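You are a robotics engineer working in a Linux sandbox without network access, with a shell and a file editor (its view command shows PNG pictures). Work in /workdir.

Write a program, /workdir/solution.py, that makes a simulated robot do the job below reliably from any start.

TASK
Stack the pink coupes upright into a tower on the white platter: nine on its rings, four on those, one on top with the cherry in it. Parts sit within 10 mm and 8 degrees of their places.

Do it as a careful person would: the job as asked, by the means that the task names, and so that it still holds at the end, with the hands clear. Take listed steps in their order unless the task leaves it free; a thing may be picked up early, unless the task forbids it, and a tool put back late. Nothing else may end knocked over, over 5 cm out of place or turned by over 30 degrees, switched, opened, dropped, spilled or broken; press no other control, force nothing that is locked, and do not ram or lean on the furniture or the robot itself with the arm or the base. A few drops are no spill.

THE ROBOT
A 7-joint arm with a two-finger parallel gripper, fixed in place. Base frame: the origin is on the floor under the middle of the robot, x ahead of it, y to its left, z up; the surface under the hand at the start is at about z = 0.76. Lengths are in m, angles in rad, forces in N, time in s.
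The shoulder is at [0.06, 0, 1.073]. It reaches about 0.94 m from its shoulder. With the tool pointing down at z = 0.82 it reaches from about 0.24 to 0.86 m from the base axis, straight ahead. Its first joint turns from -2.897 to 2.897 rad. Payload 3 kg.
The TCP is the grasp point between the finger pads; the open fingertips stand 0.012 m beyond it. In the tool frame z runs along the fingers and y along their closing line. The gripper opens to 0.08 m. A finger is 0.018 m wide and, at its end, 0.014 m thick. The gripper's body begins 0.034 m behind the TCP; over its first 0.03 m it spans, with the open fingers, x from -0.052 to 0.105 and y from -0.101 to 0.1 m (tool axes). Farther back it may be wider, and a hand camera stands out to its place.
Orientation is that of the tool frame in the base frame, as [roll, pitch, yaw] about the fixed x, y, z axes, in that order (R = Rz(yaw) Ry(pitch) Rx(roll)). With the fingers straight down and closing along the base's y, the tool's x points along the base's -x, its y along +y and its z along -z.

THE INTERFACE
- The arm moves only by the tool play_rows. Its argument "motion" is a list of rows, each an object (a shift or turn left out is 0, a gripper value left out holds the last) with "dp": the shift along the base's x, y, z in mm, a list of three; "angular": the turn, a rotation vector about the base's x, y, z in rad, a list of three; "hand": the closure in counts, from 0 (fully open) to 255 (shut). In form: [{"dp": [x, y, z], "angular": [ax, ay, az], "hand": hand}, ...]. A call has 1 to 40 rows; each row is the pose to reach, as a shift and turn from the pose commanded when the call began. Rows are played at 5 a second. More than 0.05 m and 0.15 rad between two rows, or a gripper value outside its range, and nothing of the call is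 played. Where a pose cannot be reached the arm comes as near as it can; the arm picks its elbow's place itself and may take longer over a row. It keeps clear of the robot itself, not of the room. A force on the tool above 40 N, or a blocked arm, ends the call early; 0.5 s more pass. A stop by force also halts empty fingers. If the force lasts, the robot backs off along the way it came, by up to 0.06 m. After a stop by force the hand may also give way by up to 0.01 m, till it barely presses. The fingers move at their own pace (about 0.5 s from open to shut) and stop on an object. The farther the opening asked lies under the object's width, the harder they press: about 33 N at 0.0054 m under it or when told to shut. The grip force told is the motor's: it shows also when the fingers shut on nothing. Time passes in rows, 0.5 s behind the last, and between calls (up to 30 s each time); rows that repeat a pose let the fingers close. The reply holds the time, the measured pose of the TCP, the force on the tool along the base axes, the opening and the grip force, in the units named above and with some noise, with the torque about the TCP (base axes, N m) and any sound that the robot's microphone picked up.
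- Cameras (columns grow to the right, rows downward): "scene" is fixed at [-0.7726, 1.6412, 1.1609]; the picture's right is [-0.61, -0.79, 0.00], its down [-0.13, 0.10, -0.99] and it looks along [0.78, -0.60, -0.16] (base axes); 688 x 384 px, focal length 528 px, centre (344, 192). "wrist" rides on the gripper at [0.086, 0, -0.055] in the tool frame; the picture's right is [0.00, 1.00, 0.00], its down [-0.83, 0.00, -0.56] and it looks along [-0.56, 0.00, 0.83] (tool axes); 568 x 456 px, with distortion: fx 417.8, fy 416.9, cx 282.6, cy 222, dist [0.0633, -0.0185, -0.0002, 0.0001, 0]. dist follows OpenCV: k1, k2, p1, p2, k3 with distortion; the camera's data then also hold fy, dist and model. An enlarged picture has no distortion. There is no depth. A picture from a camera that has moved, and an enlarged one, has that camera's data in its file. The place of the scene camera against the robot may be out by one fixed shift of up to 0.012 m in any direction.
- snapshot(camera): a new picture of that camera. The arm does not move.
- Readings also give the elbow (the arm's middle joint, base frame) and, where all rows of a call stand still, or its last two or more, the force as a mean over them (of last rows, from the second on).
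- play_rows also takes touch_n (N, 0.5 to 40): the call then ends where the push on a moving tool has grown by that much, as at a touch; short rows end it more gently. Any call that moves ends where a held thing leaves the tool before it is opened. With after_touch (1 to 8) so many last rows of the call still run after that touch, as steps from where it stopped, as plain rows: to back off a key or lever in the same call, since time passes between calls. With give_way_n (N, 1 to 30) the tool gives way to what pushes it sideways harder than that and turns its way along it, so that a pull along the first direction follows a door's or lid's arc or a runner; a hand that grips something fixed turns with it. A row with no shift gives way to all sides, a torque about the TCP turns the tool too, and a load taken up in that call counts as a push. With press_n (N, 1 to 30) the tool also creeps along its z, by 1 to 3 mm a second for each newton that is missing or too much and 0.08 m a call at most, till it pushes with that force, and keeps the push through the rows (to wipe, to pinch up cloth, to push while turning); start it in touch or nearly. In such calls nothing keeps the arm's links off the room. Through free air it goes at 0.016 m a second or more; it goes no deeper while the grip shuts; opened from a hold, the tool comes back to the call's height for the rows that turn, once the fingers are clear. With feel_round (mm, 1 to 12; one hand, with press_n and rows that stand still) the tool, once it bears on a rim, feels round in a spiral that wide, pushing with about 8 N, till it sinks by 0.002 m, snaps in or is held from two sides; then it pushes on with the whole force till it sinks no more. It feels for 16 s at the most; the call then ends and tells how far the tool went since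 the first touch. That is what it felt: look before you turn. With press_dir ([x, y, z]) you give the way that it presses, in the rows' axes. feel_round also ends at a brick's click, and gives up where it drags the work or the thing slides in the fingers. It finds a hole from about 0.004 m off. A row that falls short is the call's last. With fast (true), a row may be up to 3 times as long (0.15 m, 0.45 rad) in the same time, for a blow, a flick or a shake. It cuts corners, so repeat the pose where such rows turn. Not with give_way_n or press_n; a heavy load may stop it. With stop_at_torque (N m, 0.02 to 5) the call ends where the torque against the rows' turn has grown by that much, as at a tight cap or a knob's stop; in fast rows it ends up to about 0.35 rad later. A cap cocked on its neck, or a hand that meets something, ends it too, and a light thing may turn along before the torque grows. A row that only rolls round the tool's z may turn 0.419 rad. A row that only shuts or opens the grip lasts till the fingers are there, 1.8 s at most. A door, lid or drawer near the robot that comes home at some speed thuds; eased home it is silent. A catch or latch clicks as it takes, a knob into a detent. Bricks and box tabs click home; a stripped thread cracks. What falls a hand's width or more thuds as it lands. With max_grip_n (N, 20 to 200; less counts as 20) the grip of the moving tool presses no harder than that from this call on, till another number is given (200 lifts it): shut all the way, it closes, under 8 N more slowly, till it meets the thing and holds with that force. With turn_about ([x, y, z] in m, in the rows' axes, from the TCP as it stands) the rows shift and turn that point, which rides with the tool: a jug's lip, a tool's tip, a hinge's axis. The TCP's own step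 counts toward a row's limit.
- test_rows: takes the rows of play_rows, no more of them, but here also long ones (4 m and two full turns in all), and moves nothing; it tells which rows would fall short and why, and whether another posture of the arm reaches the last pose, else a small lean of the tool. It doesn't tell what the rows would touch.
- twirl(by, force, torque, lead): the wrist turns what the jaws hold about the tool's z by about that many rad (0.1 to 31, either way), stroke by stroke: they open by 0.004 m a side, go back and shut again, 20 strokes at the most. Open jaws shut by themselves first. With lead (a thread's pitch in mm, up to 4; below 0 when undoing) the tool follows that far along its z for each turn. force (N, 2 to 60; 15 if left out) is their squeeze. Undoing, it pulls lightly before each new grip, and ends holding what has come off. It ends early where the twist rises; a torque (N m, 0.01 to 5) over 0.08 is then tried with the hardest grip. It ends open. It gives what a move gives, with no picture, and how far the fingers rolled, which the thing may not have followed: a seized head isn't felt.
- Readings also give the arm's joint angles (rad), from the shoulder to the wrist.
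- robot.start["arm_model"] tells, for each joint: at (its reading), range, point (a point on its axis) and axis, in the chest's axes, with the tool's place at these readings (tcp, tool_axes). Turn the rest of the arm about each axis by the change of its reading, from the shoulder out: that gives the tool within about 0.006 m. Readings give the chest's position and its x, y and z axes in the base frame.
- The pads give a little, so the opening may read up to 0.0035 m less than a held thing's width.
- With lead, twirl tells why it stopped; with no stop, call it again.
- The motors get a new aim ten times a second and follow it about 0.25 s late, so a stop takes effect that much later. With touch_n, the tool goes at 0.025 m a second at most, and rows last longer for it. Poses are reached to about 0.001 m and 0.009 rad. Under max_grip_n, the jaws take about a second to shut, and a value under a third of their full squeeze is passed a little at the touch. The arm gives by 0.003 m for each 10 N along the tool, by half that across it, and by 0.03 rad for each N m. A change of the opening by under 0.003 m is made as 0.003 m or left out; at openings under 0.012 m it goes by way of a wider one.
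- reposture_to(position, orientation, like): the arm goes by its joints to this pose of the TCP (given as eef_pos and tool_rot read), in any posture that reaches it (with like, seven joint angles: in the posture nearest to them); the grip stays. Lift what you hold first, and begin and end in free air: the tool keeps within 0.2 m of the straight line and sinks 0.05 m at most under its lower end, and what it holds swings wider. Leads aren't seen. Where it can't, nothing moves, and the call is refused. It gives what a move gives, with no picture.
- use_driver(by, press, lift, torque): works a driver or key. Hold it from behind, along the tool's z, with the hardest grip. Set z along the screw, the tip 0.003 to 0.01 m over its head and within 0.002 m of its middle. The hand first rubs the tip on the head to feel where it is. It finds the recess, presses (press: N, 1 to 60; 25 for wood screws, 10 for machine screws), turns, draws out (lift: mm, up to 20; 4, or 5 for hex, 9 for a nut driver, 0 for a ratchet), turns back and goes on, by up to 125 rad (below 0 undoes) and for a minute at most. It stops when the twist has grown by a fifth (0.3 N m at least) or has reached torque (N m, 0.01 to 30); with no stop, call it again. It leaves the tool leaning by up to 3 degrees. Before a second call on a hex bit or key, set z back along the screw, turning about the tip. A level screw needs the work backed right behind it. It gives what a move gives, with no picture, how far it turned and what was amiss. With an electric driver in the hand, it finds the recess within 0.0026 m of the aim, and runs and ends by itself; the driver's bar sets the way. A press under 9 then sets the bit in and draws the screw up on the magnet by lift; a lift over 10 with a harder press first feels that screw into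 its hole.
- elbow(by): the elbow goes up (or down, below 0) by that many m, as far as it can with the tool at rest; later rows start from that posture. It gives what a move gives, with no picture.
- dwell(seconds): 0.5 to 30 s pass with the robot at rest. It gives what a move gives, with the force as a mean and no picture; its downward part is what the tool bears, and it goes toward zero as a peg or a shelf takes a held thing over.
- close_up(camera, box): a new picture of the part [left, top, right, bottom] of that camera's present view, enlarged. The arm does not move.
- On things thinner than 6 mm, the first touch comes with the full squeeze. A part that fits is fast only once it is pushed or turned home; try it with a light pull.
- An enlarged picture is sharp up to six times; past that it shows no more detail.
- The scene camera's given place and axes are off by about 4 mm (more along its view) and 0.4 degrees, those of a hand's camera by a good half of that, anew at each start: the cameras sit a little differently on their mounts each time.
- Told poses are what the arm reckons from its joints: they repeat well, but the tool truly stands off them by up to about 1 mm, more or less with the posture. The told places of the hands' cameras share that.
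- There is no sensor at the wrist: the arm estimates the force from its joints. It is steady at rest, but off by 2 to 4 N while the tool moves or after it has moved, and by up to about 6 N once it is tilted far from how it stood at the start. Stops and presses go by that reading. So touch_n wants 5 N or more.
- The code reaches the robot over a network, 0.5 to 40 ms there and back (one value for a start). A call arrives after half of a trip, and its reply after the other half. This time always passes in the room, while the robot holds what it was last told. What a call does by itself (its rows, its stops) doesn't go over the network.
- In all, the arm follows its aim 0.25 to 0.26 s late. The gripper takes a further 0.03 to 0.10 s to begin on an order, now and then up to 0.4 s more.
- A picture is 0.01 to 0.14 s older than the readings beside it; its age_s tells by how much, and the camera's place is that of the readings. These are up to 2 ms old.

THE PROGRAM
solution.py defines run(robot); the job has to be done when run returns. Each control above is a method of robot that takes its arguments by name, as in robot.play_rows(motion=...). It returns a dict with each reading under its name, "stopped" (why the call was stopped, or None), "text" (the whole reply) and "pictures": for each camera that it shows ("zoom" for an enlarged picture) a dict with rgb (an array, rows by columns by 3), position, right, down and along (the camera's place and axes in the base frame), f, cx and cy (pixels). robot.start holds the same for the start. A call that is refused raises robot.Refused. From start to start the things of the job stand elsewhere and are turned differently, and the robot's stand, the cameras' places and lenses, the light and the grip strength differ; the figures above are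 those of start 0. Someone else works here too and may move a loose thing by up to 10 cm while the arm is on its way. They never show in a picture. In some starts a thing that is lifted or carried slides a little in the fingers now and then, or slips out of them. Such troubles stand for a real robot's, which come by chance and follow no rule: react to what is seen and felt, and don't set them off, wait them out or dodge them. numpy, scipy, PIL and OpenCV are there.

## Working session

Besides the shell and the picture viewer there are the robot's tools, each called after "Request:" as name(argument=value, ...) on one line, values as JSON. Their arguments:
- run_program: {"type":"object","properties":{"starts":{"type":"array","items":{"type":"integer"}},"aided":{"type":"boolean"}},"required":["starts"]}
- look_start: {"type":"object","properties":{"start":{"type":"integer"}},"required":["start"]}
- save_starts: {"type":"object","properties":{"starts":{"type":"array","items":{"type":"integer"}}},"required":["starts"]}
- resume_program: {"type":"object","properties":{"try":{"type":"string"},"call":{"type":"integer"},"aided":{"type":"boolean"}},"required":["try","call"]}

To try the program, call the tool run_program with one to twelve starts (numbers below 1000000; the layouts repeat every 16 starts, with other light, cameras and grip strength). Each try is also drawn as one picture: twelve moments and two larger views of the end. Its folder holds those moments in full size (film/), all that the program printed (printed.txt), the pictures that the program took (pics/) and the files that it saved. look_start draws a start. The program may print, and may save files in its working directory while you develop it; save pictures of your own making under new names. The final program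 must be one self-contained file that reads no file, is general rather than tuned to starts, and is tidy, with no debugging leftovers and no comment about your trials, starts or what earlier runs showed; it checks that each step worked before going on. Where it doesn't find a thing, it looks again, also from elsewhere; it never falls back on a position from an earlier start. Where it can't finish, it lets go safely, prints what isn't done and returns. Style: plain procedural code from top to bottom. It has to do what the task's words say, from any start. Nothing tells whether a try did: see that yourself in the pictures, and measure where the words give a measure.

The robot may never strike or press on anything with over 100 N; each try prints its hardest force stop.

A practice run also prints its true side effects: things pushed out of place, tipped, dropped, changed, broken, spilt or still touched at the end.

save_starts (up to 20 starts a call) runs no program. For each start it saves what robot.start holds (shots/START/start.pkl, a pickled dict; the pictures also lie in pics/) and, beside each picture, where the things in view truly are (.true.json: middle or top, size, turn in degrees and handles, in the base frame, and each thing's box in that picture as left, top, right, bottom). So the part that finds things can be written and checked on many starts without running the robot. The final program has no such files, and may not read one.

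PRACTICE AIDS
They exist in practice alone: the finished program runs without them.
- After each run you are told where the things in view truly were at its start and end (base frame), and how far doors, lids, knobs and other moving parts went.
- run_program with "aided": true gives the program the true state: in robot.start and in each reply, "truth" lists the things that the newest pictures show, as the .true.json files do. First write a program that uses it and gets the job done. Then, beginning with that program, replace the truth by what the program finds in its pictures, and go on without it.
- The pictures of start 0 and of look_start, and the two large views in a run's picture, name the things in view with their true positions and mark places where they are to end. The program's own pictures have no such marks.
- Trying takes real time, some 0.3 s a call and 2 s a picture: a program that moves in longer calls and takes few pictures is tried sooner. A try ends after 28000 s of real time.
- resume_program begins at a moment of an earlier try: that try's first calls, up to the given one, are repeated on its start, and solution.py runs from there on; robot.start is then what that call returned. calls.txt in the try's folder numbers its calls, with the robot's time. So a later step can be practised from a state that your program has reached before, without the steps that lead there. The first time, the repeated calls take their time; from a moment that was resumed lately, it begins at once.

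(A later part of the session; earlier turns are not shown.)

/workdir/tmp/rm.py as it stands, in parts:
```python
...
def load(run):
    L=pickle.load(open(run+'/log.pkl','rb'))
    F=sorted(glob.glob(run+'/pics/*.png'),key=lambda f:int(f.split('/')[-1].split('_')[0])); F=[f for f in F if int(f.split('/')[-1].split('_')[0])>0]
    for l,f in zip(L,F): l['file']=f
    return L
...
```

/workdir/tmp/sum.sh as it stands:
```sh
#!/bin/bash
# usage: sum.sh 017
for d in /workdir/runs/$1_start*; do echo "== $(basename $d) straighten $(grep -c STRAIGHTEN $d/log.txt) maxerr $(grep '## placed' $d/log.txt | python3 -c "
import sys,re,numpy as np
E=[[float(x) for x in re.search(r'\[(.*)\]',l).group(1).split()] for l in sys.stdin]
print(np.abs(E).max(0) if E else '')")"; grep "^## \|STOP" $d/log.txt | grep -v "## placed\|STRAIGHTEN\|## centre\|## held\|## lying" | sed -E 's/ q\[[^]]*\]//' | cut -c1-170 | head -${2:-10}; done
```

Request:
run_program(starts=[100,101,102,103,104,105,106,107,108,109,110,111], aided=false)

```text
start 100: the program ran to its end; ended at 584 s after 359 calls; force stops 0; side effects: none; picture: runs/024_start100/film.png
truly, at the start (base frame, m): white platter middle [0.559, -0.304, 0.767], turned -135.0 degrees; pink coupe glass middle [0.764, 0.142, 0.807], turned -138.0 degrees; pink coupe glass middle [0.698, 0.083, 0.807], turned -138.0 degrees; pink coupe glass middle [0.633, 0.024, 0.807], turned -138.0 degrees; pink coupe glass middle [0.567, -0.034, 0.807], turned -138.0 degrees; pink coupe glass middle [0.819, 0.062, 0.807], turned 169.0 degrees; pink coupe glass middle [0.696, -0.047, 0.807], turned -138.0 degrees; pink coupe glass middle [0.631, -0.106, 0.807], turned -138.0 degrees; pink coupe glass middle [0.234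, -0.384, 0.807], turned -135.0 degrees; pink coupe glass middle [0.172, -0.446, 0.807], turned -135.0 degrees; pink coupe glass middle [0.11, -0.508, 0.807], turned -135.0 degrees; pink coupe glass middle [0.342, -0.366, 0.807], turned 158.0 degrees; pink coupe glass middle [0.302, -0.452, 0.807], turned -135.0 degrees; pink coupe glass middle [0.24, -0.514, 0.807], turned -135.0 degrees; pink coupe glass middle [0.177, -0.576, 0.807], turned -135.0 degrees; cocktail cherry middle [0.296, -0.322, 0.776], turned -135.0 degrees
truly, at the end (base frame, m): white platter middle [0.559, -0.304, 0.767], turned -135.0 degrees; pink coupe glass middle [0.514, -0.304, 0.892], turned -150.0 degrees; pink coupe glass middle [0.56, -0.258, 0.892], turned -146.0 degrees; pink coupe glass middle [0.514, -0.258, 0.807], turned -141.0 degrees; pink coupe glass middle [0.558, -0.398, 0.807], turned -135.0 degrees; pink coupe glass middle [0.56, -0.305, 0.976], turned 165.0 degrees; pink coupe glass middle [0.559, -0.351, 0.892], turned -134.0 degrees; pink coupe glass middle [0.465, -0.305, 0.807], turned -128.0 degrees; pink coupe glass middle [0.653, -0.305, 0.807], turned -54.0 degrees; pink coupe glass middle [0.607, -0.351, 0.807], turned -54.0 degrees; pink coupe glass middle [0.561, -0.305, 0.807], turned -50.0 degrees; pink coupe glass middle [0.607, -0.257, 0.807], turned -150.0 degrees; pink coupe glass middle [0.561, -0.212, 0.807], turned -53.0 degrees; pink coupe glass middle [0.514, -0.351, 0.807], turned -54.0 degrees; pink coupe glass middle [0.607, -0.305, 0.892], turned -57.0 degrees; cocktail cherry middle [0.561, -0.305, 1.0], turned -113.0 degrees
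The tower stands, with the cherry in the top coupe.

start 101: the program ran to its end; ended at 585 s after 361 calls; force stops 0; side effects: none; picture: runs/024_start101/film.png
truly, at the start (base frame, m): white platter middle [0.368, 0.553, 0.767], turned -47.0 degrees; pink coupe glass middle [-0.074, 0.763, 0.807], turned -45.0 degrees; pink coupe glass middle [-0.012, 0.701, 0.807], turned -45.0 degrees; pink coupe glass middle [0.05, 0.639, 0.807], turned -45.0 degrees; pink coupe glass middle [0.127, 0.573, 0.807], turned -98.0 degrees; pink coupe glass middle [0.056, 0.769, 0.807], turned -45.0 degrees; pink coupe glass middle [0.118, 0.706, 0.807], turned -45.0 degrees; pink coupe glass middle [0.19, 0.654, 0.807], turned -105.0 degrees; pink coupe glass middle [0.455, 0.234, 0.807], turned -45.0 degrees; pink coupe glass middle [0.517, 0.172, 0.807], turned -45.0 degrees; pink coupe glass middle [0.579, 0.11, 0.807], turned -45.0 degrees; pink coupe glass middle [0.448, 0.353, 0.807], turned -170.0 degrees; pink coupe glass middle [0.523, 0.302, 0.807], turned -45.0 degrees; pink coupe glass middle [0.585, 0.24, 0.807], turned -45.0 degrees; pink coupe glass middle [0.647, 0.177, 0.807], turned -45.0 degrees; cocktail cherry middle [0.392, 0.296, 0.776], turned -45.0 degrees
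truly, at the end (base frame, m): white platter middle [0.368, 0.553, 0.767], turned -47.0 degrees; pink coupe glass middle [0.369, 0.553, 0.976], turned -57.0 degrees; pink coupe glass middle [0.415, 0.552, 0.892], turned -52.0 degrees; pink coupe glass middle [0.366, 0.46, 0.807], turned -47.0 degrees; pink coupe glass middle [0.275, 0.556, 0.807], turned -93.0 degrees; pink coupe glass middle [0.366, 0.508, 0.892], turned -48.0 degrees; pink coupe glass middle [0.322, 0.555, 0.892], turned -43.0 degrees; pink coupe glass middle [0.369, 0.6, 0.892], turned -106.0 degrees; pink coupe glass middle [0.371, 0.646, 0.807], turned 32.0 degrees; pink coupe glass middle [0.416, 0.598, 0.807], turned 33.0 degrees; pink coupe glass middle [0.462, 0.551, 0.807], turned 32.0 degrees; pink coupe glass middle [0.322, 0.601, 0.807], turned -103.0 degrees; pink coupe glass middle [0.368, 0.553, 0.807], turned 36.0 degrees; pink coupe glass middle [0.413, 0.506, 0.807], turned 34.0 degrees; pink coupe glass middle [0.32, 0.507, 0.807], turned 27.0 degrees; cocktail cherry middle [0.369, 0.553, 1.0], turned -26.0 degrees
The tower stands, with the cherry in the top coupe.

start 102: the program ran to its end; ended at 795 s after 464 calls; force stops 0; side effects: none; picture: runs/024_start102/film.png
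truly, at the start (base frame, m): white platter middle [0.339, 0.453, 0.767], turned -45.0 degrees; pink coupe glass middle [-0.109, 0.658, 0.807], turned -48.0 degrees; pink coupe glass middle [-0.067, 0.582, 0.807], turned -153.0 degrees; pink coupe glass middle [0.01, 0.528, 0.807], turned -48.0 degrees; pink coupe glass middle [0.07, 0.463, 0.807], turned -48.0 degrees; pink coupe glass middle [-0.042, 0.703, 0.807], turned 48.0 degrees; pink coupe glass middle [0.066, 0.6, 0.807], turned 91.0 degrees; pink coupe glass middle [0.14, 0.528, 0.807], turned -48.0 degrees; pink coupe glass middle [0.423, 0.13, 0.807], turned -47.0 degrees; pink coupe glass middle [0.483, 0.066, 0.807], turned -47.0 degrees; pink coupe glass middle [0.543, 0.002, 0.807], turned -47.0 degrees; pink coupe glass middle [0.432, 0.26, 0.807], turned -47.0 degrees; pink coupe glass middle [0.492, 0.196, 0.807], turned -47.0 degrees; pink coupe glass middle [0.553, 0.132, 0.807], turned -47.0 degrees; pink coupe glass middle [0.613, 0.068, 0.807], turned -47.0 degrees; cocktail cherry middle [0.344, 0.2, 0.775], turned -53.0 degrees
truly, at the end (base frame, m): white platter middle [0.339, 0.453, 0.767], turned -45.0 degrees; pink coupe glass middle [0.385, 0.453, 0.892], turned -37.0 degrees; pink coupe glass middle [0.339, 0.36, 0.807], turned -166.0 degrees; pink coupe glass middle [0.246, 0.454, 0.807], turned -53.0 degrees; pink coupe glass middle [0.386, 0.5, 0.807], turned -46.0 degrees; pink coupe glass middle [0.293, 0.454, 0.892], turned 40.0 degrees; pink coupe glass middle [0.34, 0.499, 0.892], turned 91.0 degrees; pink coupe glass middle [0.386, 0.406, 0.807], turned -40.0 degrees; pink coupe glass middle [0.341, 0.547, 0.807], turned 39.0 degrees; pink coupe glass middle [0.339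, 0.407, 0.892], turned 37.0 degrees; pink coupe glass middle [0.433, 0.453, 0.807], turned 43.0 degrees; pink coupe glass middle [0.339, 0.452, 0.976], turned -98.0 degrees; pink coupe glass middle [0.294, 0.501, 0.807], turned 34.0 degrees; pink coupe glass middle [0.34, 0.454, 0.807], turned 39.0 degrees; pink coupe glass middle [0.292, 0.406, 0.807], turned 37.0 degrees; cocktail cherry middle [0.34, 0.453, 1.0], turned 43.0 degrees
A coupe slipped out of the fingers.
A coupe slipped out of the fingers.
The tower stands, with the cherry in the top coupe.

start 103: the program ran to its end; ended at 778 s after 457 calls; force stops 0; side effects: none; picture: runs/024_start103/film.png
truly, at the start (base frame, m): white platter middle [0.37, 0.497, 0.767], turned -45.0 degrees; pink coupe glass middle [-0.074, 0.692, 0.807], turned -45.0 degrees; pink coupe glass middle [-0.012, 0.63, 0.807], turned -45.0 degrees; pink coupe glass middle [0.05, 0.568, 0.807], turned -45.0 degrees; pink coupe glass middle [0.112, 0.506, 0.807], turned -45.0 degrees; pink coupe glass middle [0.066, 0.716, 0.807], turned 140.0 degrees; pink coupe glass middle [0.118, 0.636, 0.807], turned -45.0 degrees; pink coupe glass middle [0.18, 0.573, 0.807], turned -45.0 degrees; pink coupe glass middle [0.462, 0.175, 0.807], turned -45.0 degrees; pink coupe glass middle [0.525, 0.113, 0.807], turned -45.0 degrees; pink coupe glass middle [0.587, 0.051, 0.807], turned -45.0 degrees; pink coupe glass middle [0.467, 0.305, 0.807], turned -45.0 degrees; pink coupe glass middle [0.529, 0.243, 0.807], turned -45.0 degrees; pink coupe glass middle [0.592, 0.181, 0.807], turned -45.0 degrees; pink coupe glass middle [0.655, 0.119, 0.807], turned -45.0 degrees; cocktail cherry middle [0.399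, 0.236, 0.776], turned -45.0 degrees
truly, at the end (base frame, m): white platter middle [0.37, 0.497, 0.767], turned -45.0 degrees; pink coupe glass middle [0.323, 0.499, 0.892], turned -56.0 degrees; pink coupe glass middle [0.37, 0.451, 0.892], turned -49.0 degrees; pink coupe glass middle [0.324, 0.451, 0.807], turned -46.0 degrees; pink coupe glass middle [0.463, 0.497, 0.807], turned -40.0 degrees; pink coupe glass middle [0.37, 0.498, 0.976], turned 107.0 degrees; pink coupe glass middle [0.416, 0.498, 0.892], turned -41.0 degrees; pink coupe glass middle [0.37, 0.404, 0.807], turned -33.0 degrees; pink coupe glass middle [0.371, 0.591, 0.807], turned 37.0 degrees; pink coupe glass middle [0.418, 0.543, 0.807], turned 37.0 degrees; pink coupe glass middle [0.277, 0.5, 0.807], turned 40.0 degrees; pink coupe glass middle [0.323, 0.544, 0.807], turned 39.0 degrees; pink coupe glass middle [0.37, 0.498, 0.807], turned 38.0 degrees; pink coupe glass middle [0.416, 0.45, 0.807], turned 36.0 degrees; pink coupe glass middle [0.371, 0.545, 0.892], turned 33.0 degrees; cocktail cherry middle [0.37, 0.498, 1.0], turned -21.0 degrees
A coupe slipped out of the fingers.
A coupe slipped out of the fingers.
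The tower stands, with the cherry in the top coupe.

start 104: the program ran to its end; ended at 676 s after 411 calls; force stops 0; side effects: none; picture: runs/024_start104/film.png
truly, at the start (base frame, m): white platter middle [0.323, 0.44, 0.767], turned -47.0 degrees; pink coupe glass middle [-0.105, 0.659, 0.807], turned -44.0 degrees; pink coupe glass middle [-0.042, 0.598, 0.807], turned -44.0 degrees; pink coupe glass middle [0.021, 0.537, 0.807], turned -44.0 degrees; pink coupe glass middle [0.085, 0.475, 0.807], turned -44.0 degrees; pink coupe glass middle [0.025, 0.667, 0.807], turned -44.0 degrees; pink coupe glass middle [0.088, 0.606, 0.807], turned -44.0 degrees; pink coupe glass middle [0.151, 0.544, 0.807], turned -44.0 degrees; pink coupe glass middle [0.423, 0.134, 0.807], turned -44.0 degrees; pink coupe glass middle [0.486, 0.072, 0.807], turned -44.0 degrees; pink coupe glass middle [0.549, 0.011, 0.807], turned -44.0 degrees; pink coupe glass middle [0.427, 0.264, 0.807], turned -44.0 degrees; pink coupe glass middle [0.49, 0.202, 0.807], turned -44.0 degrees; pink coupe glass middle [0.553, 0.141, 0.807], turned -44.0 degrees; pink coupe glass middle [0.616, 0.08, 0.807], turned -44.0 degrees; cocktail cherry middle [0.367, 0.23, 0.775], turned -1.0 degrees
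truly, at the end (base frame, m): white platter middle [0.323, 0.44, 0.767], turned -47.0 degrees; pink coupe glass middle [0.276, 0.443, 0.892], turned -60.0 degrees; pink coupe glass middle [0.322, 0.441, 0.976], turned -49.0 degrees; pink coupe glass middle [0.275, 0.396, 0.807], turned -50.0 degrees; pink coupe glass middle [0.323, 0.442, 0.807], turned -43.0 degrees; pink coupe glass middle [0.369, 0.439, 0.892], turned -49.0 degrees; pink coupe glass middle [0.321, 0.394, 0.892], turned -48.0 degrees; pink coupe glass middle [0.319, 0.348, 0.807], turned -37.0 degrees; pink coupe glass middle [0.327, 0.535, 0.807], turned 33.0 degrees; pink coupe glass middle [0.371, 0.487, 0.807], turned 34.0 degrees; pink coupe glass middle [0.23, 0.447, 0.807], turned 42.0 degrees; pink coupe glass middle [0.278, 0.49, 0.807], turned 33.0 degrees; pink coupe glass middle [0.417, 0.439, 0.807], turned 33.0 degrees; pink coupe glass middle [0.368, 0.394, 0.807], turned 32.0 degrees; pink coupe glass middle [0.325, 0.488, 0.892], turned 35.0 degrees; cocktail cherry middle [0.322, 0.442, 1.0], turned 97.0 degrees
A coupe slipped out of the fingers.
A coupe slipped out of the fingers.
The tower stands, with the cherry in the top coupe.

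start 105: the program ran to its end; ended at 589 s after 362 calls; force stops 0; side effects: none; picture: runs/024_start105/film.png
truly, at the start (base frame, m): white platter middle [0.516, 0.559, 0.767], turned -45.0 degrees; pink coupe glass middle [0.072, 0.764, 0.807], turned -41.0 degrees; pink coupe glass middle [0.138, 0.706, 0.807], turned -41.0 degrees; pink coupe glass middle [0.204, 0.648, 0.807], turned -41.0 degrees; pink coupe glass middle [0.27, 0.589, 0.807], turned -41.0 degrees; pink coupe glass middle [0.196, 0.789, 0.807], turned 50.0 degrees; pink coupe glass middle [0.267, 0.72, 0.807], turned -41.0 degrees; pink coupe glass middle [0.333, 0.661, 0.807], turned -41.0 degrees; pink coupe glass middle [0.588, 0.232, 0.807], turned 53.0 degrees; pink coupe glass middle [0.654, 0.156, 0.807], turned -41.0 degrees; pink coupe glass middle [0.72, 0.098, 0.807], turned -41.0 degrees; pink coupe glass middle [0.585, 0.345, 0.807], turned -41.0 degrees; pink coupe glass middle [0.651, 0.287, 0.807], turned -41.0 degrees; pink coupe glass middle [0.717, 0.228, 0.807], turned -41.0 degrees; pink coupe glass middle [0.784, 0.17, 0.807], turned -41.0 degrees; cocktail cherry middle [0.55, 0.294, 0.775], turned 101.0 degrees
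truly, at the end (base frame, m): white platter middle [0.516, 0.559, 0.767], turned -45.0 degrees; pink coupe glass middle [0.516, 0.513, 0.892], turned -41.0 degrees; pink coupe glass middle [0.516, 0.466, 0.807], turned -36.0 degrees; pink coupe glass middle [0.423, 0.56, 0.807], turned -34.0 degrees; pink coupe glass middle [0.47, 0.606, 0.807], turned -37.0 degrees; pink coupe glass middle [0.516, 0.56, 0.976], turned 59.0 degrees; pink coupe glass middle [0.47, 0.561, 0.892], turned -26.0 degrees; pink coupe glass middle [0.517, 0.607, 0.892], turned -34.0 degrees; pink coupe glass middle [0.517, 0.653, 0.807], turned 120.0 degrees; pink coupe glass middle [0.564, 0.607, 0.807], turned 34.0 degrees; pink coupe glass middle [0.564, 0.513, 0.807], turned 41.0 degrees; pink coupe glass middle [0.611, 0.559, 0.807], turned 35.0 degrees; pink coupe glass middle [0.517, 0.561, 0.807], turned 38.0 degrees; pink coupe glass middle [0.47, 0.514, 0.807], turned 34.0 degrees; pink coupe glass middle [0.563, 0.561, 0.892], turned 35.0 degrees
The tower stands, with the cherry in the top coupe.

start 106: the program ran to its end; ended at 650 s after 396 calls; force stops 0; side effects: ch coupe is still touched; picture: runs/024_start106/film.png
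truly, at the start (base frame, m): white platter middle [0.36, 0.5, 0.767], turned -45.0 degrees; pink coupe glass middle [-0.084, 0.708, 0.807], turned -45.0 degrees; pink coupe glass middle [-0.022, 0.645, 0.807], turned -45.0 degrees; pink coupe glass middle [0.04, 0.583, 0.807], turned -45.0 degrees; pink coupe glass middle [0.112, 0.507, 0.807], turned 67.0 degrees; pink coupe glass middle [0.059, 0.725, 0.807], turned -17.0 degrees; pink coupe glass middle [0.109, 0.65, 0.807], turned -45.0 degrees; pink coupe glass middle [0.191, 0.588, 0.807], turned 37.0 degrees; pink coupe glass middle [0.454, 0.156, 0.807], turned -49.0 degrees; pink coupe glass middle [0.511, 0.09, 0.807], turned -49.0 degrees; pink coupe glass middle [0.569, 0.024, 0.807], turned -49.0 degrees; pink coupe glass middle [0.484, 0.293, 0.807], turned -58.0 degrees; pink coupe glass middle [0.526, 0.22, 0.807], turned -49.0 degrees; pink coupe glass middle [0.584, 0.153, 0.807], turned -49.0 degrees; pink coupe glass middle [0.642, 0.087, 0.807], turned -49.0 degrees; cocktail cherry middle [0.411, 0.237, 0.775], turned -112.0 degrees
truly, at the end (base frame, m): white platter middle [0.36, 0.5, 0.767], turned -45.0 degrees; pink coupe glass middle [0.313, 0.5, 0.892], turned -57.0 degrees; pink coupe glass middle [0.36, 0.546, 0.892], turned -52.0 degrees; pink coupe glass middle [0.407, 0.454, 0.807], turned -47.0 degrees; pink coupe glass middle [0.313, 0.545, 0.807], turned 74.0 degrees; pink coupe glass middle [0.36, 0.453, 0.892], turned -16.0 degrees; pink coupe glass middle [0.406, 0.5, 0.892], turned -41.0 degrees; pink coupe glass middle [0.361, 0.407, 0.807], turned 50.0 degrees; pink coupe glass middle [0.358, 0.594, 0.807], turned 35.0 degrees; pink coupe glass middle [0.407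, 0.546, 0.807], turned 35.0 degrees; pink coupe glass middle [0.454, 0.5, 0.807], turned 39.0 degrees; pink coupe glass middle [0.36, 0.501, 0.807], turned -32.0 degrees; pink coupe glass middle [-0.064, 0.359, 1.109], turned 64.0 degrees; pink coupe glass middle [0.266, 0.5, 0.807], turned 36.0 degrees; pink coupe glass middle [0.313, 0.454, 0.807], turned 32.0 degrees; cocktail cherry middle [-0.062, 0.352, 1.134], turned 23.0 degrees
Not done: the cherry was not found. 14 of 14 coupes are stacked, and the cherry is not in the top one.

start 107: the program ran to its end; ended at 649 s after 404 calls; force stops 0; side effects: none; picture: runs/024_start107/film.png
truly, at the start (base frame, m): white platter middle [0.328, 0.588, 0.767], turned -48.0 degrees; pink coupe glass middle [-0.11, 0.798, 0.807], turned -45.0 degrees; pink coupe glass middle [-0.047, 0.736, 0.807], turned -45.0 degrees; pink coupe glass middle [0.015, 0.674, 0.807], turned -45.0 degrees; pink coupe glass middle [0.077, 0.612, 0.807], turned -45.0 degrees; pink coupe glass middle [0.021, 0.804, 0.807], turned -45.0 degrees; pink coupe glass middle [0.083, 0.742, 0.807], turned -45.0 degrees; pink coupe glass middle [0.145, 0.68, 0.807], turned -45.0 degrees; pink coupe glass middle [0.408, 0.281, 0.807], turned -114.0 degrees; pink coupe glass middle [0.486, 0.211, 0.807], turned -44.0 degrees; pink coupe glass middle [0.55, 0.15, 0.807], turned -44.0 degrees; pink coupe glass middle [0.425, 0.402, 0.807], turned -44.0 degrees; pink coupe glass middle [0.489, 0.341, 0.807], turned -44.0 degrees; pink coupe glass middle [0.552, 0.28, 0.807], turned -44.0 degrees; pink coupe glass middle [0.616, 0.219, 0.807], turned -44.0 degrees; cocktail cherry middle [0.359, 0.332, 0.776],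 turned -44.0 degrees
truly, at the end (base frame, m): white platter middle [0.328, 0.588, 0.767], turned -48.0 degrees; pink coupe glass middle [0.375, 0.586, 0.892], turned -60.0 degrees; pink coupe glass middle [0.329, 0.636, 0.892], turned -56.0 degrees; pink coupe glass middle [0.373, 0.539, 0.807], turned -51.0 degrees; pink coupe glass middle [0.235, 0.593, 0.807], turned -46.0 degrees; pink coupe glass middle [-0.038, 0.834, 0.794], turned -19.0 degrees; pink coupe glass middle [0.324, 0.494, 0.807], turned -46.0 degrees; pink coupe glass middle [0.279, 0.544, 0.807], turned -41.0 degrees; pink coupe glass middle [0.282, 0.591, 0.892], turned -68.0 degrees; pink coupe glass middle [0.332, 0.682, 0.807], turned 32.0 degrees; pink coupe glass middle [0.378, 0.633, 0.807], turned 27.0 degrees; pink coupe glass middle [0.283, 0.638, 0.807], turned -34.0 degrees; pink coupe glass middle [0.421, 0.584, 0.807], turned 35.0 degrees; pink coupe glass middle [0.325, 0.543, 0.892], turned 11.0 degrees; pink coupe glass middle [0.329, 0.59, 0.807], turned 36.0 degrees; cocktail cherry middle [0.359, 0.332, 0.776], turned -44.0 degrees
A coupe slipped out of the fingers.
A coupe slipped out of the fingers.
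A coupe slipped out of the fingers.
Not done: no further coupe was found. 13 of 14 coupes are stacked, and the cherry is not in the top one.

start 108: the program ran to its end; ended at 599 s after 364 calls; force stops 0; side effects: none; picture: runs/024_start108/film.png
truly, at the start (base frame, m): white platter middle [0.348, 0.532, 0.767], turned 139.0 degrees; pink coupe glass middle [-0.075, 0.763, 0.807], turned -45.0 degrees; pink coupe glass middle [-0.012, 0.701, 0.807], turned -45.0 degrees; pink coupe glass middle [0.05, 0.639, 0.807], turned -45.0 degrees; pink coupe glass middle [0.112, 0.576, 0.807], turned -45.0 degrees; pink coupe glass middle [-0.003, 0.816, 0.807], turned -175.0 degrees; pink coupe glass middle [0.118, 0.706, 0.807], turned -45.0 degrees; pink coupe glass middle [0.18, 0.623, 0.807], turned 61.0 degrees; pink coupe glass middle [0.455, 0.234, 0.807], turned -45.0 degrees; pink coupe glass middle [0.508, 0.155, 0.807], turned -45.0 degrees; pink coupe glass middle [0.579, 0.11, 0.807], turned -45.0 degrees; pink coupe glass middle [0.46, 0.364, 0.807], turned -45.0 degrees; pink coupe glass middle [0.522, 0.302, 0.807], turned -45.0 degrees; pink coupe glass middle [0.585, 0.24, 0.807], turned -45.0 degrees; pink coupe glass middle [0.647, 0.178, 0.807], turned -45.0 degrees; cocktail cherry middle [0.392, 0.296, 0.776], turned -45.0 degrees
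truly, at the end (base frame, m): white platter middle [0.348, 0.532, 0.767], turned 139.0 degrees; pink coupe glass middle [0.352, 0.485, 0.892], turned -41.0 degrees; pink coupe glass middle [0.396, 0.538, 0.892], turned -46.0 degrees; pink coupe glass middle [0.346, 0.579, 0.892], turned -41.0 degrees; pink coupe glass middle [0.399, 0.49, 0.807], turned -31.0 degrees; pink coupe glass middle [0.349, 0.532, 0.976], turned -175.0 degrees; pink coupe glass middle [0.301, 0.528, 0.892], turned -37.0 degrees; pink coupe glass middle [0.357, 0.439, 0.807], turned 76.0 degrees; pink coupe glass middle [0.341, 0.626, 0.807], turned 19.0 degrees; pink coupe glass middle [0.392, 0.583, 0.807], turned 35.0 degrees; pink coupe glass middle [0.298, 0.577, 0.807], turned 37.0 degrees; pink coupe glass middle [0.349, 0.532, 0.807], turned 7.0 degrees; pink coupe glass middle [0.442, 0.539, 0.807], turned 41.0 degrees; pink coupe glass middle [0.256, 0.526, 0.807], turned 40.0 degrees; pink coupe glass middle [0.308, 0.484, 0.807], turned 32.0 degrees; cocktail cherry middle [0.347, 0.532, 1.0], turned -41.0 degrees
The tower stands, with the cherry in the top coupe.

start 109: the program ran to its end; ended at 592 s after 367 calls; force stops 0; side effects: none; picture: runs/024_start109/film.png
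truly, at the start (base frame, m): white platter middle [0.303, 0.563, 0.767], turned -47.0 degrees; pink coupe glass middle [-0.104, 0.809, 0.807], turned -45.0 degrees; pink coupe glass middle [-0.041, 0.747, 0.807], turned -45.0 degrees; pink coupe glass middle [0.021, 0.685, 0.807], turned -45.0 degrees; pink coupe glass middle [0.084, 0.623, 0.807], turned -45.0 degrees; pink coupe glass middle [0.008, 0.838, 0.807], turned -178.0 degrees; pink coupe glass middle [0.089, 0.754, 0.807], turned -45.0 degrees; pink coupe glass middle [0.152, 0.692, 0.807], turned -45.0 degrees; pink coupe glass middle [0.412, 0.274, 0.807], turned -65.0 degrees; pink coupe glass middle [0.475, 0.197, 0.807], turned -45.0 degrees; pink coupe glass middle [0.537, 0.135, 0.807], turned -45.0 degrees; pink coupe glass middle [0.417, 0.389, 0.807], turned -45.0 degrees; pink coupe glass middle [0.479, 0.327, 0.807], turned -45.0 degrees; pink coupe glass middle [0.542, 0.265, 0.807], turned -45.0 degrees; pink coupe glass middle [0.605, 0.204, 0.807], turned -45.0 degrees; cocktail cherry middle [0.37, 0.333, 0.775], turned 10.0 degrees
truly, at the end (base frame, m): white platter middle [0.303, 0.563, 0.767], turned -47.0 degrees; pink coupe glass middle [0.302, 0.518, 0.892], turned -58.0 degrees; pink coupe glass middle [0.257, 0.566, 0.892], turned -54.0 degrees; pink coupe glass middle [0.3, 0.471, 0.807], turned -49.0 degrees; pink coupe glass middle [0.254, 0.519, 0.807], turned -45.0 degrees; pink coupe glass middle [0.304, 0.564, 0.976], turned 176.0 degrees; pink coupe glass middle [0.351, 0.563, 0.892], turned -46.0 degrees; pink coupe glass middle [0.306, 0.611, 0.892], turned -40.0 degrees; pink coupe glass middle [0.308, 0.658, 0.807], turned -16.0 degrees; pink coupe glass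 middle [0.352, 0.609, 0.807], turned 33.0 degrees; pink coupe glass middle [0.259, 0.614, 0.807], turned 27.0 degrees; pink coupe glass middle [0.397, 0.56, 0.807], turned -35.0 degrees; pink coupe glass middle [0.303, 0.565, 0.807], turned 35.0 degrees; pink coupe glass middle [0.21, 0.569, 0.807], turned 34.0 degrees; pink coupe glass middle [0.349, 0.516, 0.807], turned 22.0 degrees; cocktail cherry middle [0.303, 0.565, 1.0], turned 45.0 degrees
The tower stands, with the cherry in the top coupe.

start 110: the program ran to its end; ended at 596 s after 358 calls; force stops 0; side effects: none; picture: runs/024_start110/film.png
truly, at the start (base frame, m): white platter middle [0.342, 0.598, 0.767], turned -41.0 degrees; pink coupe glass middle [-0.085, 0.828, 0.807], turned -44.0 degrees; pink coupe glass middle [-0.021, 0.767, 0.807], turned -44.0 degrees; pink coupe glass middle [0.042, 0.706, 0.807], turned -44.0 degrees; pink coupe glass middle [0.106, 0.645, 0.807], turned -44.0 degrees; pink coupe glass middle [0.036, 0.83, 0.807], turned 49.0 degrees; pink coupe glass middle [0.109, 0.776, 0.807], turned -44.0 degrees; pink coupe glass middle [0.191, 0.712, 0.807], turned 160.0 degrees; pink coupe glass middle [0.474, 0.307, 0.807], turned 43.0 degrees; pink coupe glass middle [0.517, 0.243, 0.807], turned -45.0 degrees; pink coupe glass middle [0.579, 0.181, 0.807], turned -45.0 degrees; pink coupe glass middle [0.46, 0.435, 0.807], turned -45.0 degrees; pink coupe glass middle [0.522, 0.373, 0.807], turned -45.0 degrees; pink coupe glass middle [0.597, 0.317, 0.807], turned 130.0 degrees; pink coupe glass middle [0.647, 0.248, 0.807], turned -45.0 degrees; cocktail cherry middle [0.41, 0.372, 0.775], turned 45.0 degrees
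truly, at the end (base frame, m): white platter middle [0.342, 0.598, 0.767], turned -41.0 degrees; pink coupe glass middle [0.342, 0.598, 0.976], turned -50.0 degrees; pink coupe glass middle [0.389, 0.601, 0.892], turned -47.0 degrees; pink coupe glass middle [0.348, 0.504, 0.807], turned -41.0 degrees; pink coupe glass middle [0.298, 0.549, 0.807], turned -37.0 degrees; pink coupe glass middle [0.345, 0.551, 0.892], turned 52.0 degrees; pink coupe glass middle [0.296, 0.596, 0.892], turned -37.0 degrees; pink coupe glass middle [0.339, 0.645, 0.892], turned 174.0 degrees; pink coupe glass middle [0.337, 0.693, 0.807], turned 60.0 degrees; pink coupe glass middle [0.387, 0.649, 0.807], turned 41.0 degrees; pink coupe glass middle [0.292, 0.643, 0.807], turned 29.0 degrees; pink coupe glass middle [0.435, 0.605, 0.807], turned -29.0 degrees; pink coupe glass middle [0.342, 0.6, 0.807], turned 25.0 degrees; pink coupe glass middle [0.249, 0.593, 0.807], turned -132.0 degrees; pink coupe glass middle [0.392, 0.555, 0.807], turned 26.0 degrees; cocktail cherry middle [0.342, 0.6, 1.0], turned 51.0 degrees
The tower stands, with the cherry in the top coupe.

start 111: the program ran to its end; ended at 607 s after 371 calls; force stops 0; side effects: none; picture: runs/024_start111/film.png
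truly, at the start (base frame, m): white platter middle [0.689, 0.156, 0.767], turned -97.0 degrees; pink coupe glass middle [0.487, 0.642, 0.807], turned -90.0 degrees; pink coupe glass middle [0.487, 0.554, 0.807], turned -90.0 degrees; pink coupe glass middle [0.487, 0.466, 0.807], turned -90.0 degrees; pink coupe glass middle [0.487, 0.378, 0.807], turned -90.0 degrees; pink coupe glass middle [0.579, 0.586, 0.807], turned 6.0 degrees; pink coupe glass middle [0.583, 0.466, 0.807], turned -90.0 degrees; pink coupe glass middle [0.583, 0.378, 0.807], turned -90.0 degrees; pink coupe glass middle [0.502, -0.13, 0.807], turned -90.0 degrees; pink coupe glass middle [0.503, -0.218, 0.807], turned -90.0 degrees; pink coupe glass middle [0.503, -0.306, 0.807], turned -90.0 degrees; pink coupe glass middle [0.614, -0.04, 0.807], turned 10.0 degrees; pink coupe glass middle [0.598, -0.13, 0.807], turned -90.0 degrees; pink coupe glass middle [0.599, -0.218, 0.807], turned -90.0 degrees; pink coupe glass middle [0.599, -0.306, 0.807], turned -90.0 degrees; cocktail cherry middle [0.518, -0.018, 0.775], turned 140.0 degrees
truly, at the end (base frame, m): white platter middle [0.689, 0.156, 0.767], turned -97.0 degrees; pink coupe glass middle [0.662, 0.193, 0.892], turned -108.0 degrees; pink coupe glass middle [0.691, 0.157, 0.976], turned -101.0 degrees; pink coupe glass middle [0.617, 0.097, 0.807], turned -99.0 degrees; pink coupe glass middle [0.632, 0.23, 0.807], turned -93.0 degrees; pink coupe glass middle [0.654, 0.127, 0.892], turned -4.0 degrees; pink coupe glass middle [0.719, 0.119, 0.892], turned -94.0 degrees; pink coupe glass middle [0.728, 0.186, 0.892], turned -90.0 degrees; pink coupe glass middle [0.763, 0.213, 0.807], turned -14.0 degrees; pink coupe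 glass middle [0.756, 0.148, 0.807], turned -15.0 degrees; pink coupe glass middle [0.699, 0.223, 0.807], turned -16.0 degrees; pink coupe glass middle [0.691, 0.156, 0.807], turned 52.0 degrees; pink coupe glass middle [0.748, 0.083, 0.807], turned -13.0 degrees; pink coupe glass middle [0.683, 0.091, 0.807], turned -14.0 degrees; pink coupe glass middle [0.625, 0.164, 0.807], turned -21.0 degrees; cocktail cherry middle [0.691, 0.156, 1.0], turned -114.0 degrees
A coupe slipped out of the fingers.
The tower stands, with the cherry in the top coupe.
```

```bash
cd /workdir; tmp/sum.sh 024 12; grep -n "take_cherry" runs/024_start106/log.txt | head -1; grep -A26 "## centre" runs/024_start106/log.txt | sed -E 's/ q\[[^]]*\]//' | cut -c1-190 | head -40
```

```text
== 024_start100 straighten 0 maxerr [2.766 0.902 0.643]
## cherry face 0.0 0.02
## in coupe 0.5288639 0.73501647
== 024_start101 straighten 1 maxerr [1.228 1.781 0.507]
## cherry face 0.0 0.02
349 take_cherry<add_cherry t564.5 p[0.3913, 0.2961, 0.7877] F[-1.7, 0.1, 0.6] w0.0203 g2.1 STOP stopped in row 11: the force on the tool changed by as much as was asked; 
## in coupe 0.4772152 0.721967
== 024_start102 straighten 2 maxerr [1.318 1.72  0.662]
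56 travel<go_to<place_coupe t87.7 p[0.4855, 0.0666, 0.9051] F[-0.1, 1.0, -0.6] w0.037 g0.0 STOP stopped in row 6: the held thing left the tool; the commanded pose is now 
## LOST
69 travel<go_to<place_coupe t107.5 p[0.4049, 0.389, 0.9483] F[1.6, 1.3, 1.2] w0.0311 g0.2 STOP stopped in row 11: the held thing left the tool; the commanded pose is now 
## LOST
## stem 0.0068 26.2 [-142.107    0.     -24.   ]
## cherry face -75.0 0.0168
## in coupe 0.5099036 0.7243858
== 024_start103 straighten 0 maxerr [1.025 2.195 0.623]
258 travel<go_to<place_coupe t422.9 p[-0.0116, 0.6309, 0.92] F[2.5, -1.1, -0.3] w0.0456 g0.0 STOP stopped in row 6: the held thing left the tool; the commanded pose is no
## LOST
314 travel<go_to<place_coupe t514.2 p[0.0663, 0.7168, 0.9374] F[0.0, 1.7, 0.5] w0.0456 g0.1 STOP stopped in row 8: the held thing left the tool; the commanded pose is now
## LOST
## stem 0.0066 30.7 [-179.275    0.       0.   ]
## cherry face 0.0 0.02
## in coupe 0.46203136 1.0066762
== 024_start104 straighten 1 maxerr [1.084 2.703 0.58 ]
264 travel<go_to<place_coupe t432.1 p[-0.0423, 0.5987, 0.931] F[-0.6, 1.6, -1.8] w0.0491 g0.1 STOP stopped in row 7: the held thing left the tool; the commanded pose is n
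## LOST
342 travel<go_to<place_coupe t559.9 p[-0.0465, 0.5968, 0.9063] F[-0.6, 0.5, -0.9] w0.0451 g0.0 STOP stopped in row 6: the held thing left the tool; the commanded pose is 
## LOST
## cherry face 90.0 0.0146
## CHERRY NOT TAKEN
## cherry face -75.0 0.0139
## in coupe 0.5318182 0.6760028
== 024_start105 straighten 0 maxerr [1.005 2.17  0.751]
## cherry face 0.0 0.02
## in coupe 0.51751393 0.7898247
== 024_start106 straighten 1 maxerr [0.852 2.101 0.589]
## cherry face 0.0 0.02
## in coupe 0.9883032 0.2866487
## CHERRY LOST
== 024_start107 straighten 0 maxerr [1.485 1.569 0.713]
34 travel<go_to<place_coupe t55.1 p[0.4091, 0.2817, 0.9175] F[-0.7, -0.9, -0.3] w0.0378 g0.0 STOP stopped in row 6: the held thing left the tool; the commanded pose is no
## LOST
273 travel<go_to<place_coupe t441.2 p[0.0198, 0.8039, 0.9403] F[-0.3, -0.2, -0.4] w0.0416 g0.2 STOP stopped in row 8: the held thing left the tool; the commanded pose is 
## LOST
329 travel<go_to<place_coupe t531.8 p[0.4784, 0.3046, 0.9167] F[0.4, -0.9, 0.4] w0.0336 g0.0 STOP stopped in row 6: the held thing left the tool; the commanded pose is no
## LOST
== 024_start108 straighten 0 maxerr [2.094 2.422 0.44 ]
## cherry face 15.0 0.0197
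## in coupe 0.4972258 0.83745205
== 024_start109 straighten 0 maxerr [1.69  2.01  0.399]
## cherry face -15.0 0.0197
## in coupe 0.53270906 0.9757176
== 024_start110 straighten 0 maxerr [1.023 2.175 0.479]
## cherry face 15.0 0.0197
## in coupe 0.6041312 0.792929
== 024_start111 straighten 0 maxerr [1.442 1.331 0.665]
254 travel<go_to<place_coupe t407.5 p[0.4876, 0.553, 0.9257] F[-0.1, 0.2, -0.4] w0.0374 g0.2 STOP stopped in row 7: the held thing left the tool; the commanded pose is no
## LOST
## cherry face -90.0 0.0123
## in coupe 0.45659742 0.86029613
395:351 set_opening<preset_opening<take_cherry t583.8 p[0.4113, 0.2375, 0.8632] F[-0.3, -0.9, -0.7] w0.0267 g0.1 q[0.32, 0.06, 0.26, 2.65, -0.05, 0.44, 0.04]  
## centre 0.8072 0.1537
357 take_cherry<add_cherry t594.0 p[0.4118, 0.2368, 0.7802] F[0.1, -1.1, 1.6] w0.0201 g1.8  
358 take_cherry<add_cherry t596.2 p[0.4106, 0.2359, 0.7971] F[-0.1, -0.1, -1.6] w0.0201 g1.8  
359 pic 100 holding_cherry<take_cherry<add_cherry
360 travel<add_cherry t599.8 p[0.4103, 0.2361, 0.9902] F[-0.5, -1.0, -1.3] w0.0201 g1.6  
361 travel<add_cherry t603.1 p[0.3604, 0.499, 1.0548] F[-0.5, -0.7, -1.2] w0.0201 g2.2  
362 travel<add_cherry t604.2 p[0.3603, 0.4986, 1.049] F[-1.3, -0.5, -0.8] w0.0201 g1.6  
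363 add_cherry t606.6 p[0.3604, 0.4985, 1.0294] F[0.1, -0.4, -0.7] w0.0201 g1.8  
364 set_opening<back_off<add_cherry t607.7 p[0.3604, 0.4986, 1.0294] F[-0.1, -0.3, -0.7] w0.0248 g0.0  
365 back_off<add_cherry t609.5 p[0.3602, 0.4984, 1.0587] F[-0.7, -1.1, -2.0] w0.0248 g0.1  
366 travel<go_to<look_from t610.6 p[0.3603, 0.4985, 1.0654] F[-1.1, -0.2, -3.3] w0.0248 g0.1  
367 travel<go_to<look_from t612.0 p[0.3598, 0.4983, 1.1023] F[-0.5, -1.1, -2.5] w0.0248 g0.1  
368 pic 101 look_from<cherry_in_coupe<add_cherry
## in coupe 0.9883032 0.2866487
## CHERRY LOST
369 travel<straighten_arm<add_cherry t613.1 p[0.3606, 0.4983, 1.1153] F[-0.8, 0.2, -2.4] w0.0248 g0.2  
370 travel<straighten_arm<add_cherry t615.9 p[0.2556, 0.3263, 1.1622] F[-0.4, -0.2, -1.9] w0.0248 g0.0  
371 straighten_arm<add_cherry t616.6 p[0.2557, 0.3264, 1.1619] F[-0.3, -0.1, -1.9] w0.0248 g0.0  
372 travel<go_to<look_out t619.0 p[0.3026, 0.1757, 1.1628] F[-0.6, -0.2, -1.8] w0.0248 g0.1  
373 pic 102 look_out<find_cherry<add_cherry
374 travel<go_to<look_out t622.0 p[0.1017, 0.2974, 1.1631] F[1.3, -0.5, -1.9] w0.0248 g0.1  
375 pic 103 look_out<find_cherry<add_cherry
376 travel<go_to<look_out t624.9 p[-0.0165, 0.2907, 1.1637] F[-0.3, -0.4, -1.7] w0.0248 g0.1  
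377 pic 104 look_out<find_cherry<add_cherry
378 travel<go_to<look_out t627.9 p[0.2146, 0.2571, 1.1624] F[-0.9, 0.1, -2.0] w0.0248 g0.2  
379 pic 105 look_out<find_cherry<add_cherry
380 travel<go_to<look_out t630.9 p[0.3527, 0.0677, 1.1626] F[-0.3, 0.6, -2.2] w0.0248 g0.0  
```

View /workdir/runs/024_start106/film.png

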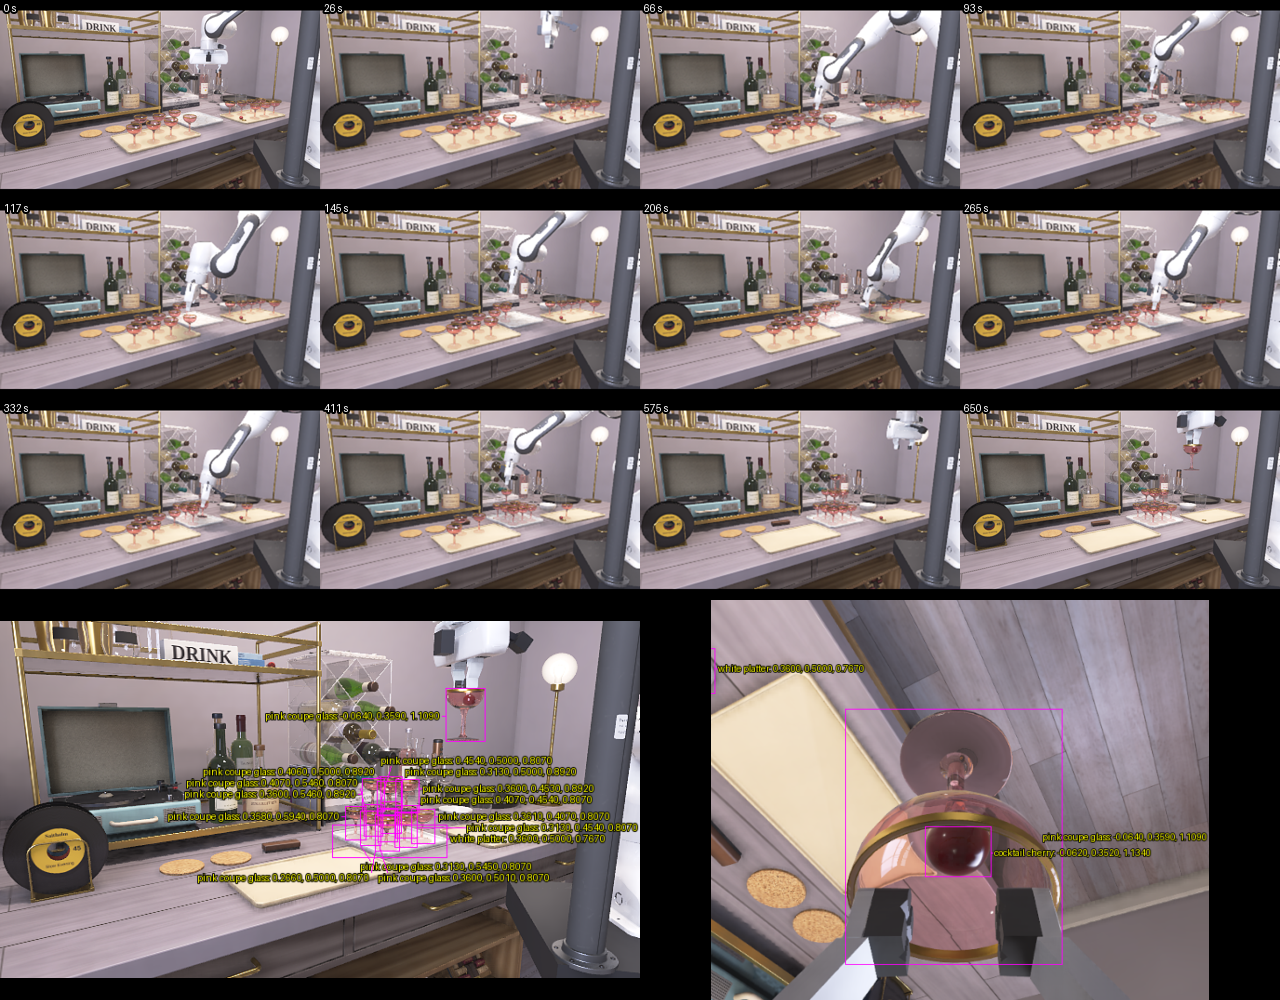

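```bash
cd /workdir && python3 - <<'EOF'
import pickle, glob, numpy as np
for d in sorted(glob.glob('runs/02[124]_start*')):
    try: j = pickle.load(open(d + '/job.pkl', 'rb'))
    except Exception as e: continue
    print(d[5:], 'floor err %.1f' % ((j['floor'] - .765) * 1000), (j['mount'] * 1000).round(1), end='\n')
EOF
grep -A75 "## placed 12" runs/024_start107/log.txt | sed -E 's/ q\[[^]]*\]//' | cut -c1-330 | grep -v "travel<go_to<look_out" | tail -42
```

```text
021_start20 floor err 0.7 [-1.9 -1.4 -3.  -6.4  4.5  3.7]
021_start27 floor err 1.2 [ 0.7  0.   3.3 -0.3  2.1  2.3]
021_start33 floor err -0.6 [-0.2 -0.5 -1.   2.1 -0.1  0.9]
021_start35 floor err -0.2 [-0.1 -2.7 -2.8 -0.2  1.3  1.7]
021_start38 floor err 1.1 [ 1.6  0.6  0.9 -2.2  2.1  0.5]
021_start45 floor err 0.9 [ 0.8 -2.5  1.3  1.1 -3.9 -3.4]
022_start20 floor err 1.2 [-1.8 -1.3 -3.5 -6.6  4.3  3.6]
022_start33 floor err -0.5 [-0.2 -0.5 -1.1  2.1 -0.1  0.8]
022_start35 floor err -0.1 [ 0.1 -2.5 -2.8 -0.1  0.9  2. ]
022_start38 floor err 0.8 [ 1.7  0.4  1.  -2.1  1.9  0.5]
022_start45 floor err 1.1 [ 0.8 -2.4  1.1  1.1 -3.9 -3.4]
024_start100 floor err -0.8 [-0.2  1.1  0.6  2.5 -1.4 -1.4]
024_start101 floor err -0.1 [-1.8  0.9  1.  -0.8  4.1  3.2]
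024_start102 floor err -0.9 [-0.1  0.4 -0.8  0.7  3.3  1.2]
024_start103 floor err 0.2 [-0.5  3.7  1.7  4.9  0.5  0.3]
024_start104 floor err 0.5 [-0.3  2.2  1.5 -0.3 -0.7 -0.4]
024_start105 floor err -0.3 [-1.2  1.1 -0.1 -1.7  1.2 -0.3]
024_start106 floor err -3.0 [ 1.  -0.  -3.6 -2.4  0.1  0.4]
024_start107 floor err 1.6 [-1.3  0.9  3.3  6.1  1.3  1.6]
024_start108 floor err -0.8 [ 0.3 -3.4 -3.   0.3 -2.4 -1.2]
024_start109 floor err 0.9 [ 0.3  0.5  1.5 -1.9  1.7  0.9]
024_start110 floor err -1.4 [ 0.6  0.4 -2.1  0.7  5.1  3.7]
024_start111 floor err 1.7 [ 0.7  1.   3.4 -0.2 -3.2 -2.8]
## placed 12 [-0.999  1.514 -0.713] 1
354 travel<go_to<look_from t572.4 p[0.0227, 0.7739, 0.9481] F[0.7, -0.7, 0.5] w0.0736 g0.0  
355 pic 100 look_from<look_at_coupe<stack_coupe
357 pic 101 look_out<survey
359 pic 102 look_out<survey
361 pic 103 look_out<survey
363 pic 104 look_out<survey
365 pic 105 look_out<survey
367 pic 106 look_out<survey
369 pic 107 look_out<survey
371 pic 108 look_out<survey
373 pic 109 look_out<survey
375 pic 110 look_out<survey
377 pic 111 look_out<survey
379 pic 112 look_out<survey
381 pic 113 look_out<survey
383 pic 114 look_out<survey
385 pic 115 look_out<survey
386 travel<go_to<measure_lying t620.0 p[0.4033, 0.1511, 1.0149] F[-1.4, -2.1, 0.4] w0.0736 g0.0  
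387 pic 116 measure_lying<<genexpr><right_coupe
388 travel<go_to<measure_lying t622.8 p[0.3969, 0.0969, 1.0145] F[-0.6, -0.8, -0.2] w0.0736 g0.0  
389 pic 117 measure_lying<<genexpr><right_coupe
390 travel<go_to<measure_lying t625.5 p[0.4313, 0.0543, 1.0142] F[-0.2, -1.2, 0.4] w0.0736 g0.1  
391 pic 118 measure_lying<<genexpr><right_coupe
## lying []
392 travel<go_to<measure_lying t629.6 p[0.4892, 0.3645, 1.0149] F[-1.0, -0.8, 0.8] w0.0736 g0.1  
393 pic 119 measure_lying<<genexpr><right_coupe
394 travel<go_to<measure_lying t632.4 p[0.5, 0.311, 1.0148] F[-0.3, -0.3, -0.1] w0.0736 g0.0  
395 pic 120 measure_lying<<genexpr><right_coupe
396 travel<go_to<measure_lying t635.2 p[0.5473, 0.2827, 1.0144] F[-1.8, 0.1, 0.0] w0.0736 g0.0  
397 pic 121 measure_lying<<genexpr><right_coupe
## lying []
398 travel<go_to<measure_lying t640.8 p[0.5831, 0.2192, 1.0141] F[-1.6, -1.0, 0.4] w0.0736 g0.1  
399 pic 122 measure_lying<<genexpr><right_coupe
400 travel<go_to<measure_lying t643.5 p[0.5771, 0.1646, 1.0149] F[0.5, 0.0, 1.2] w0.0736 g0.0  
401 pic 123 measure_lying<<genexpr><right_coupe
402 travel<go_to<measure_lying t646.3 p[0.6134, 0.1236, 1.0147] F[-0.6, 0.1, -0.5] w0.0736 g0.1  
403 pic 124 measure_lying<<genexpr><right_coupe
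## lying []
404 travel t649.5 p[0.4307, 0.0828, 1.1629] F[0.1, -0.3, -0.1] w0.0736 g0.1  
```

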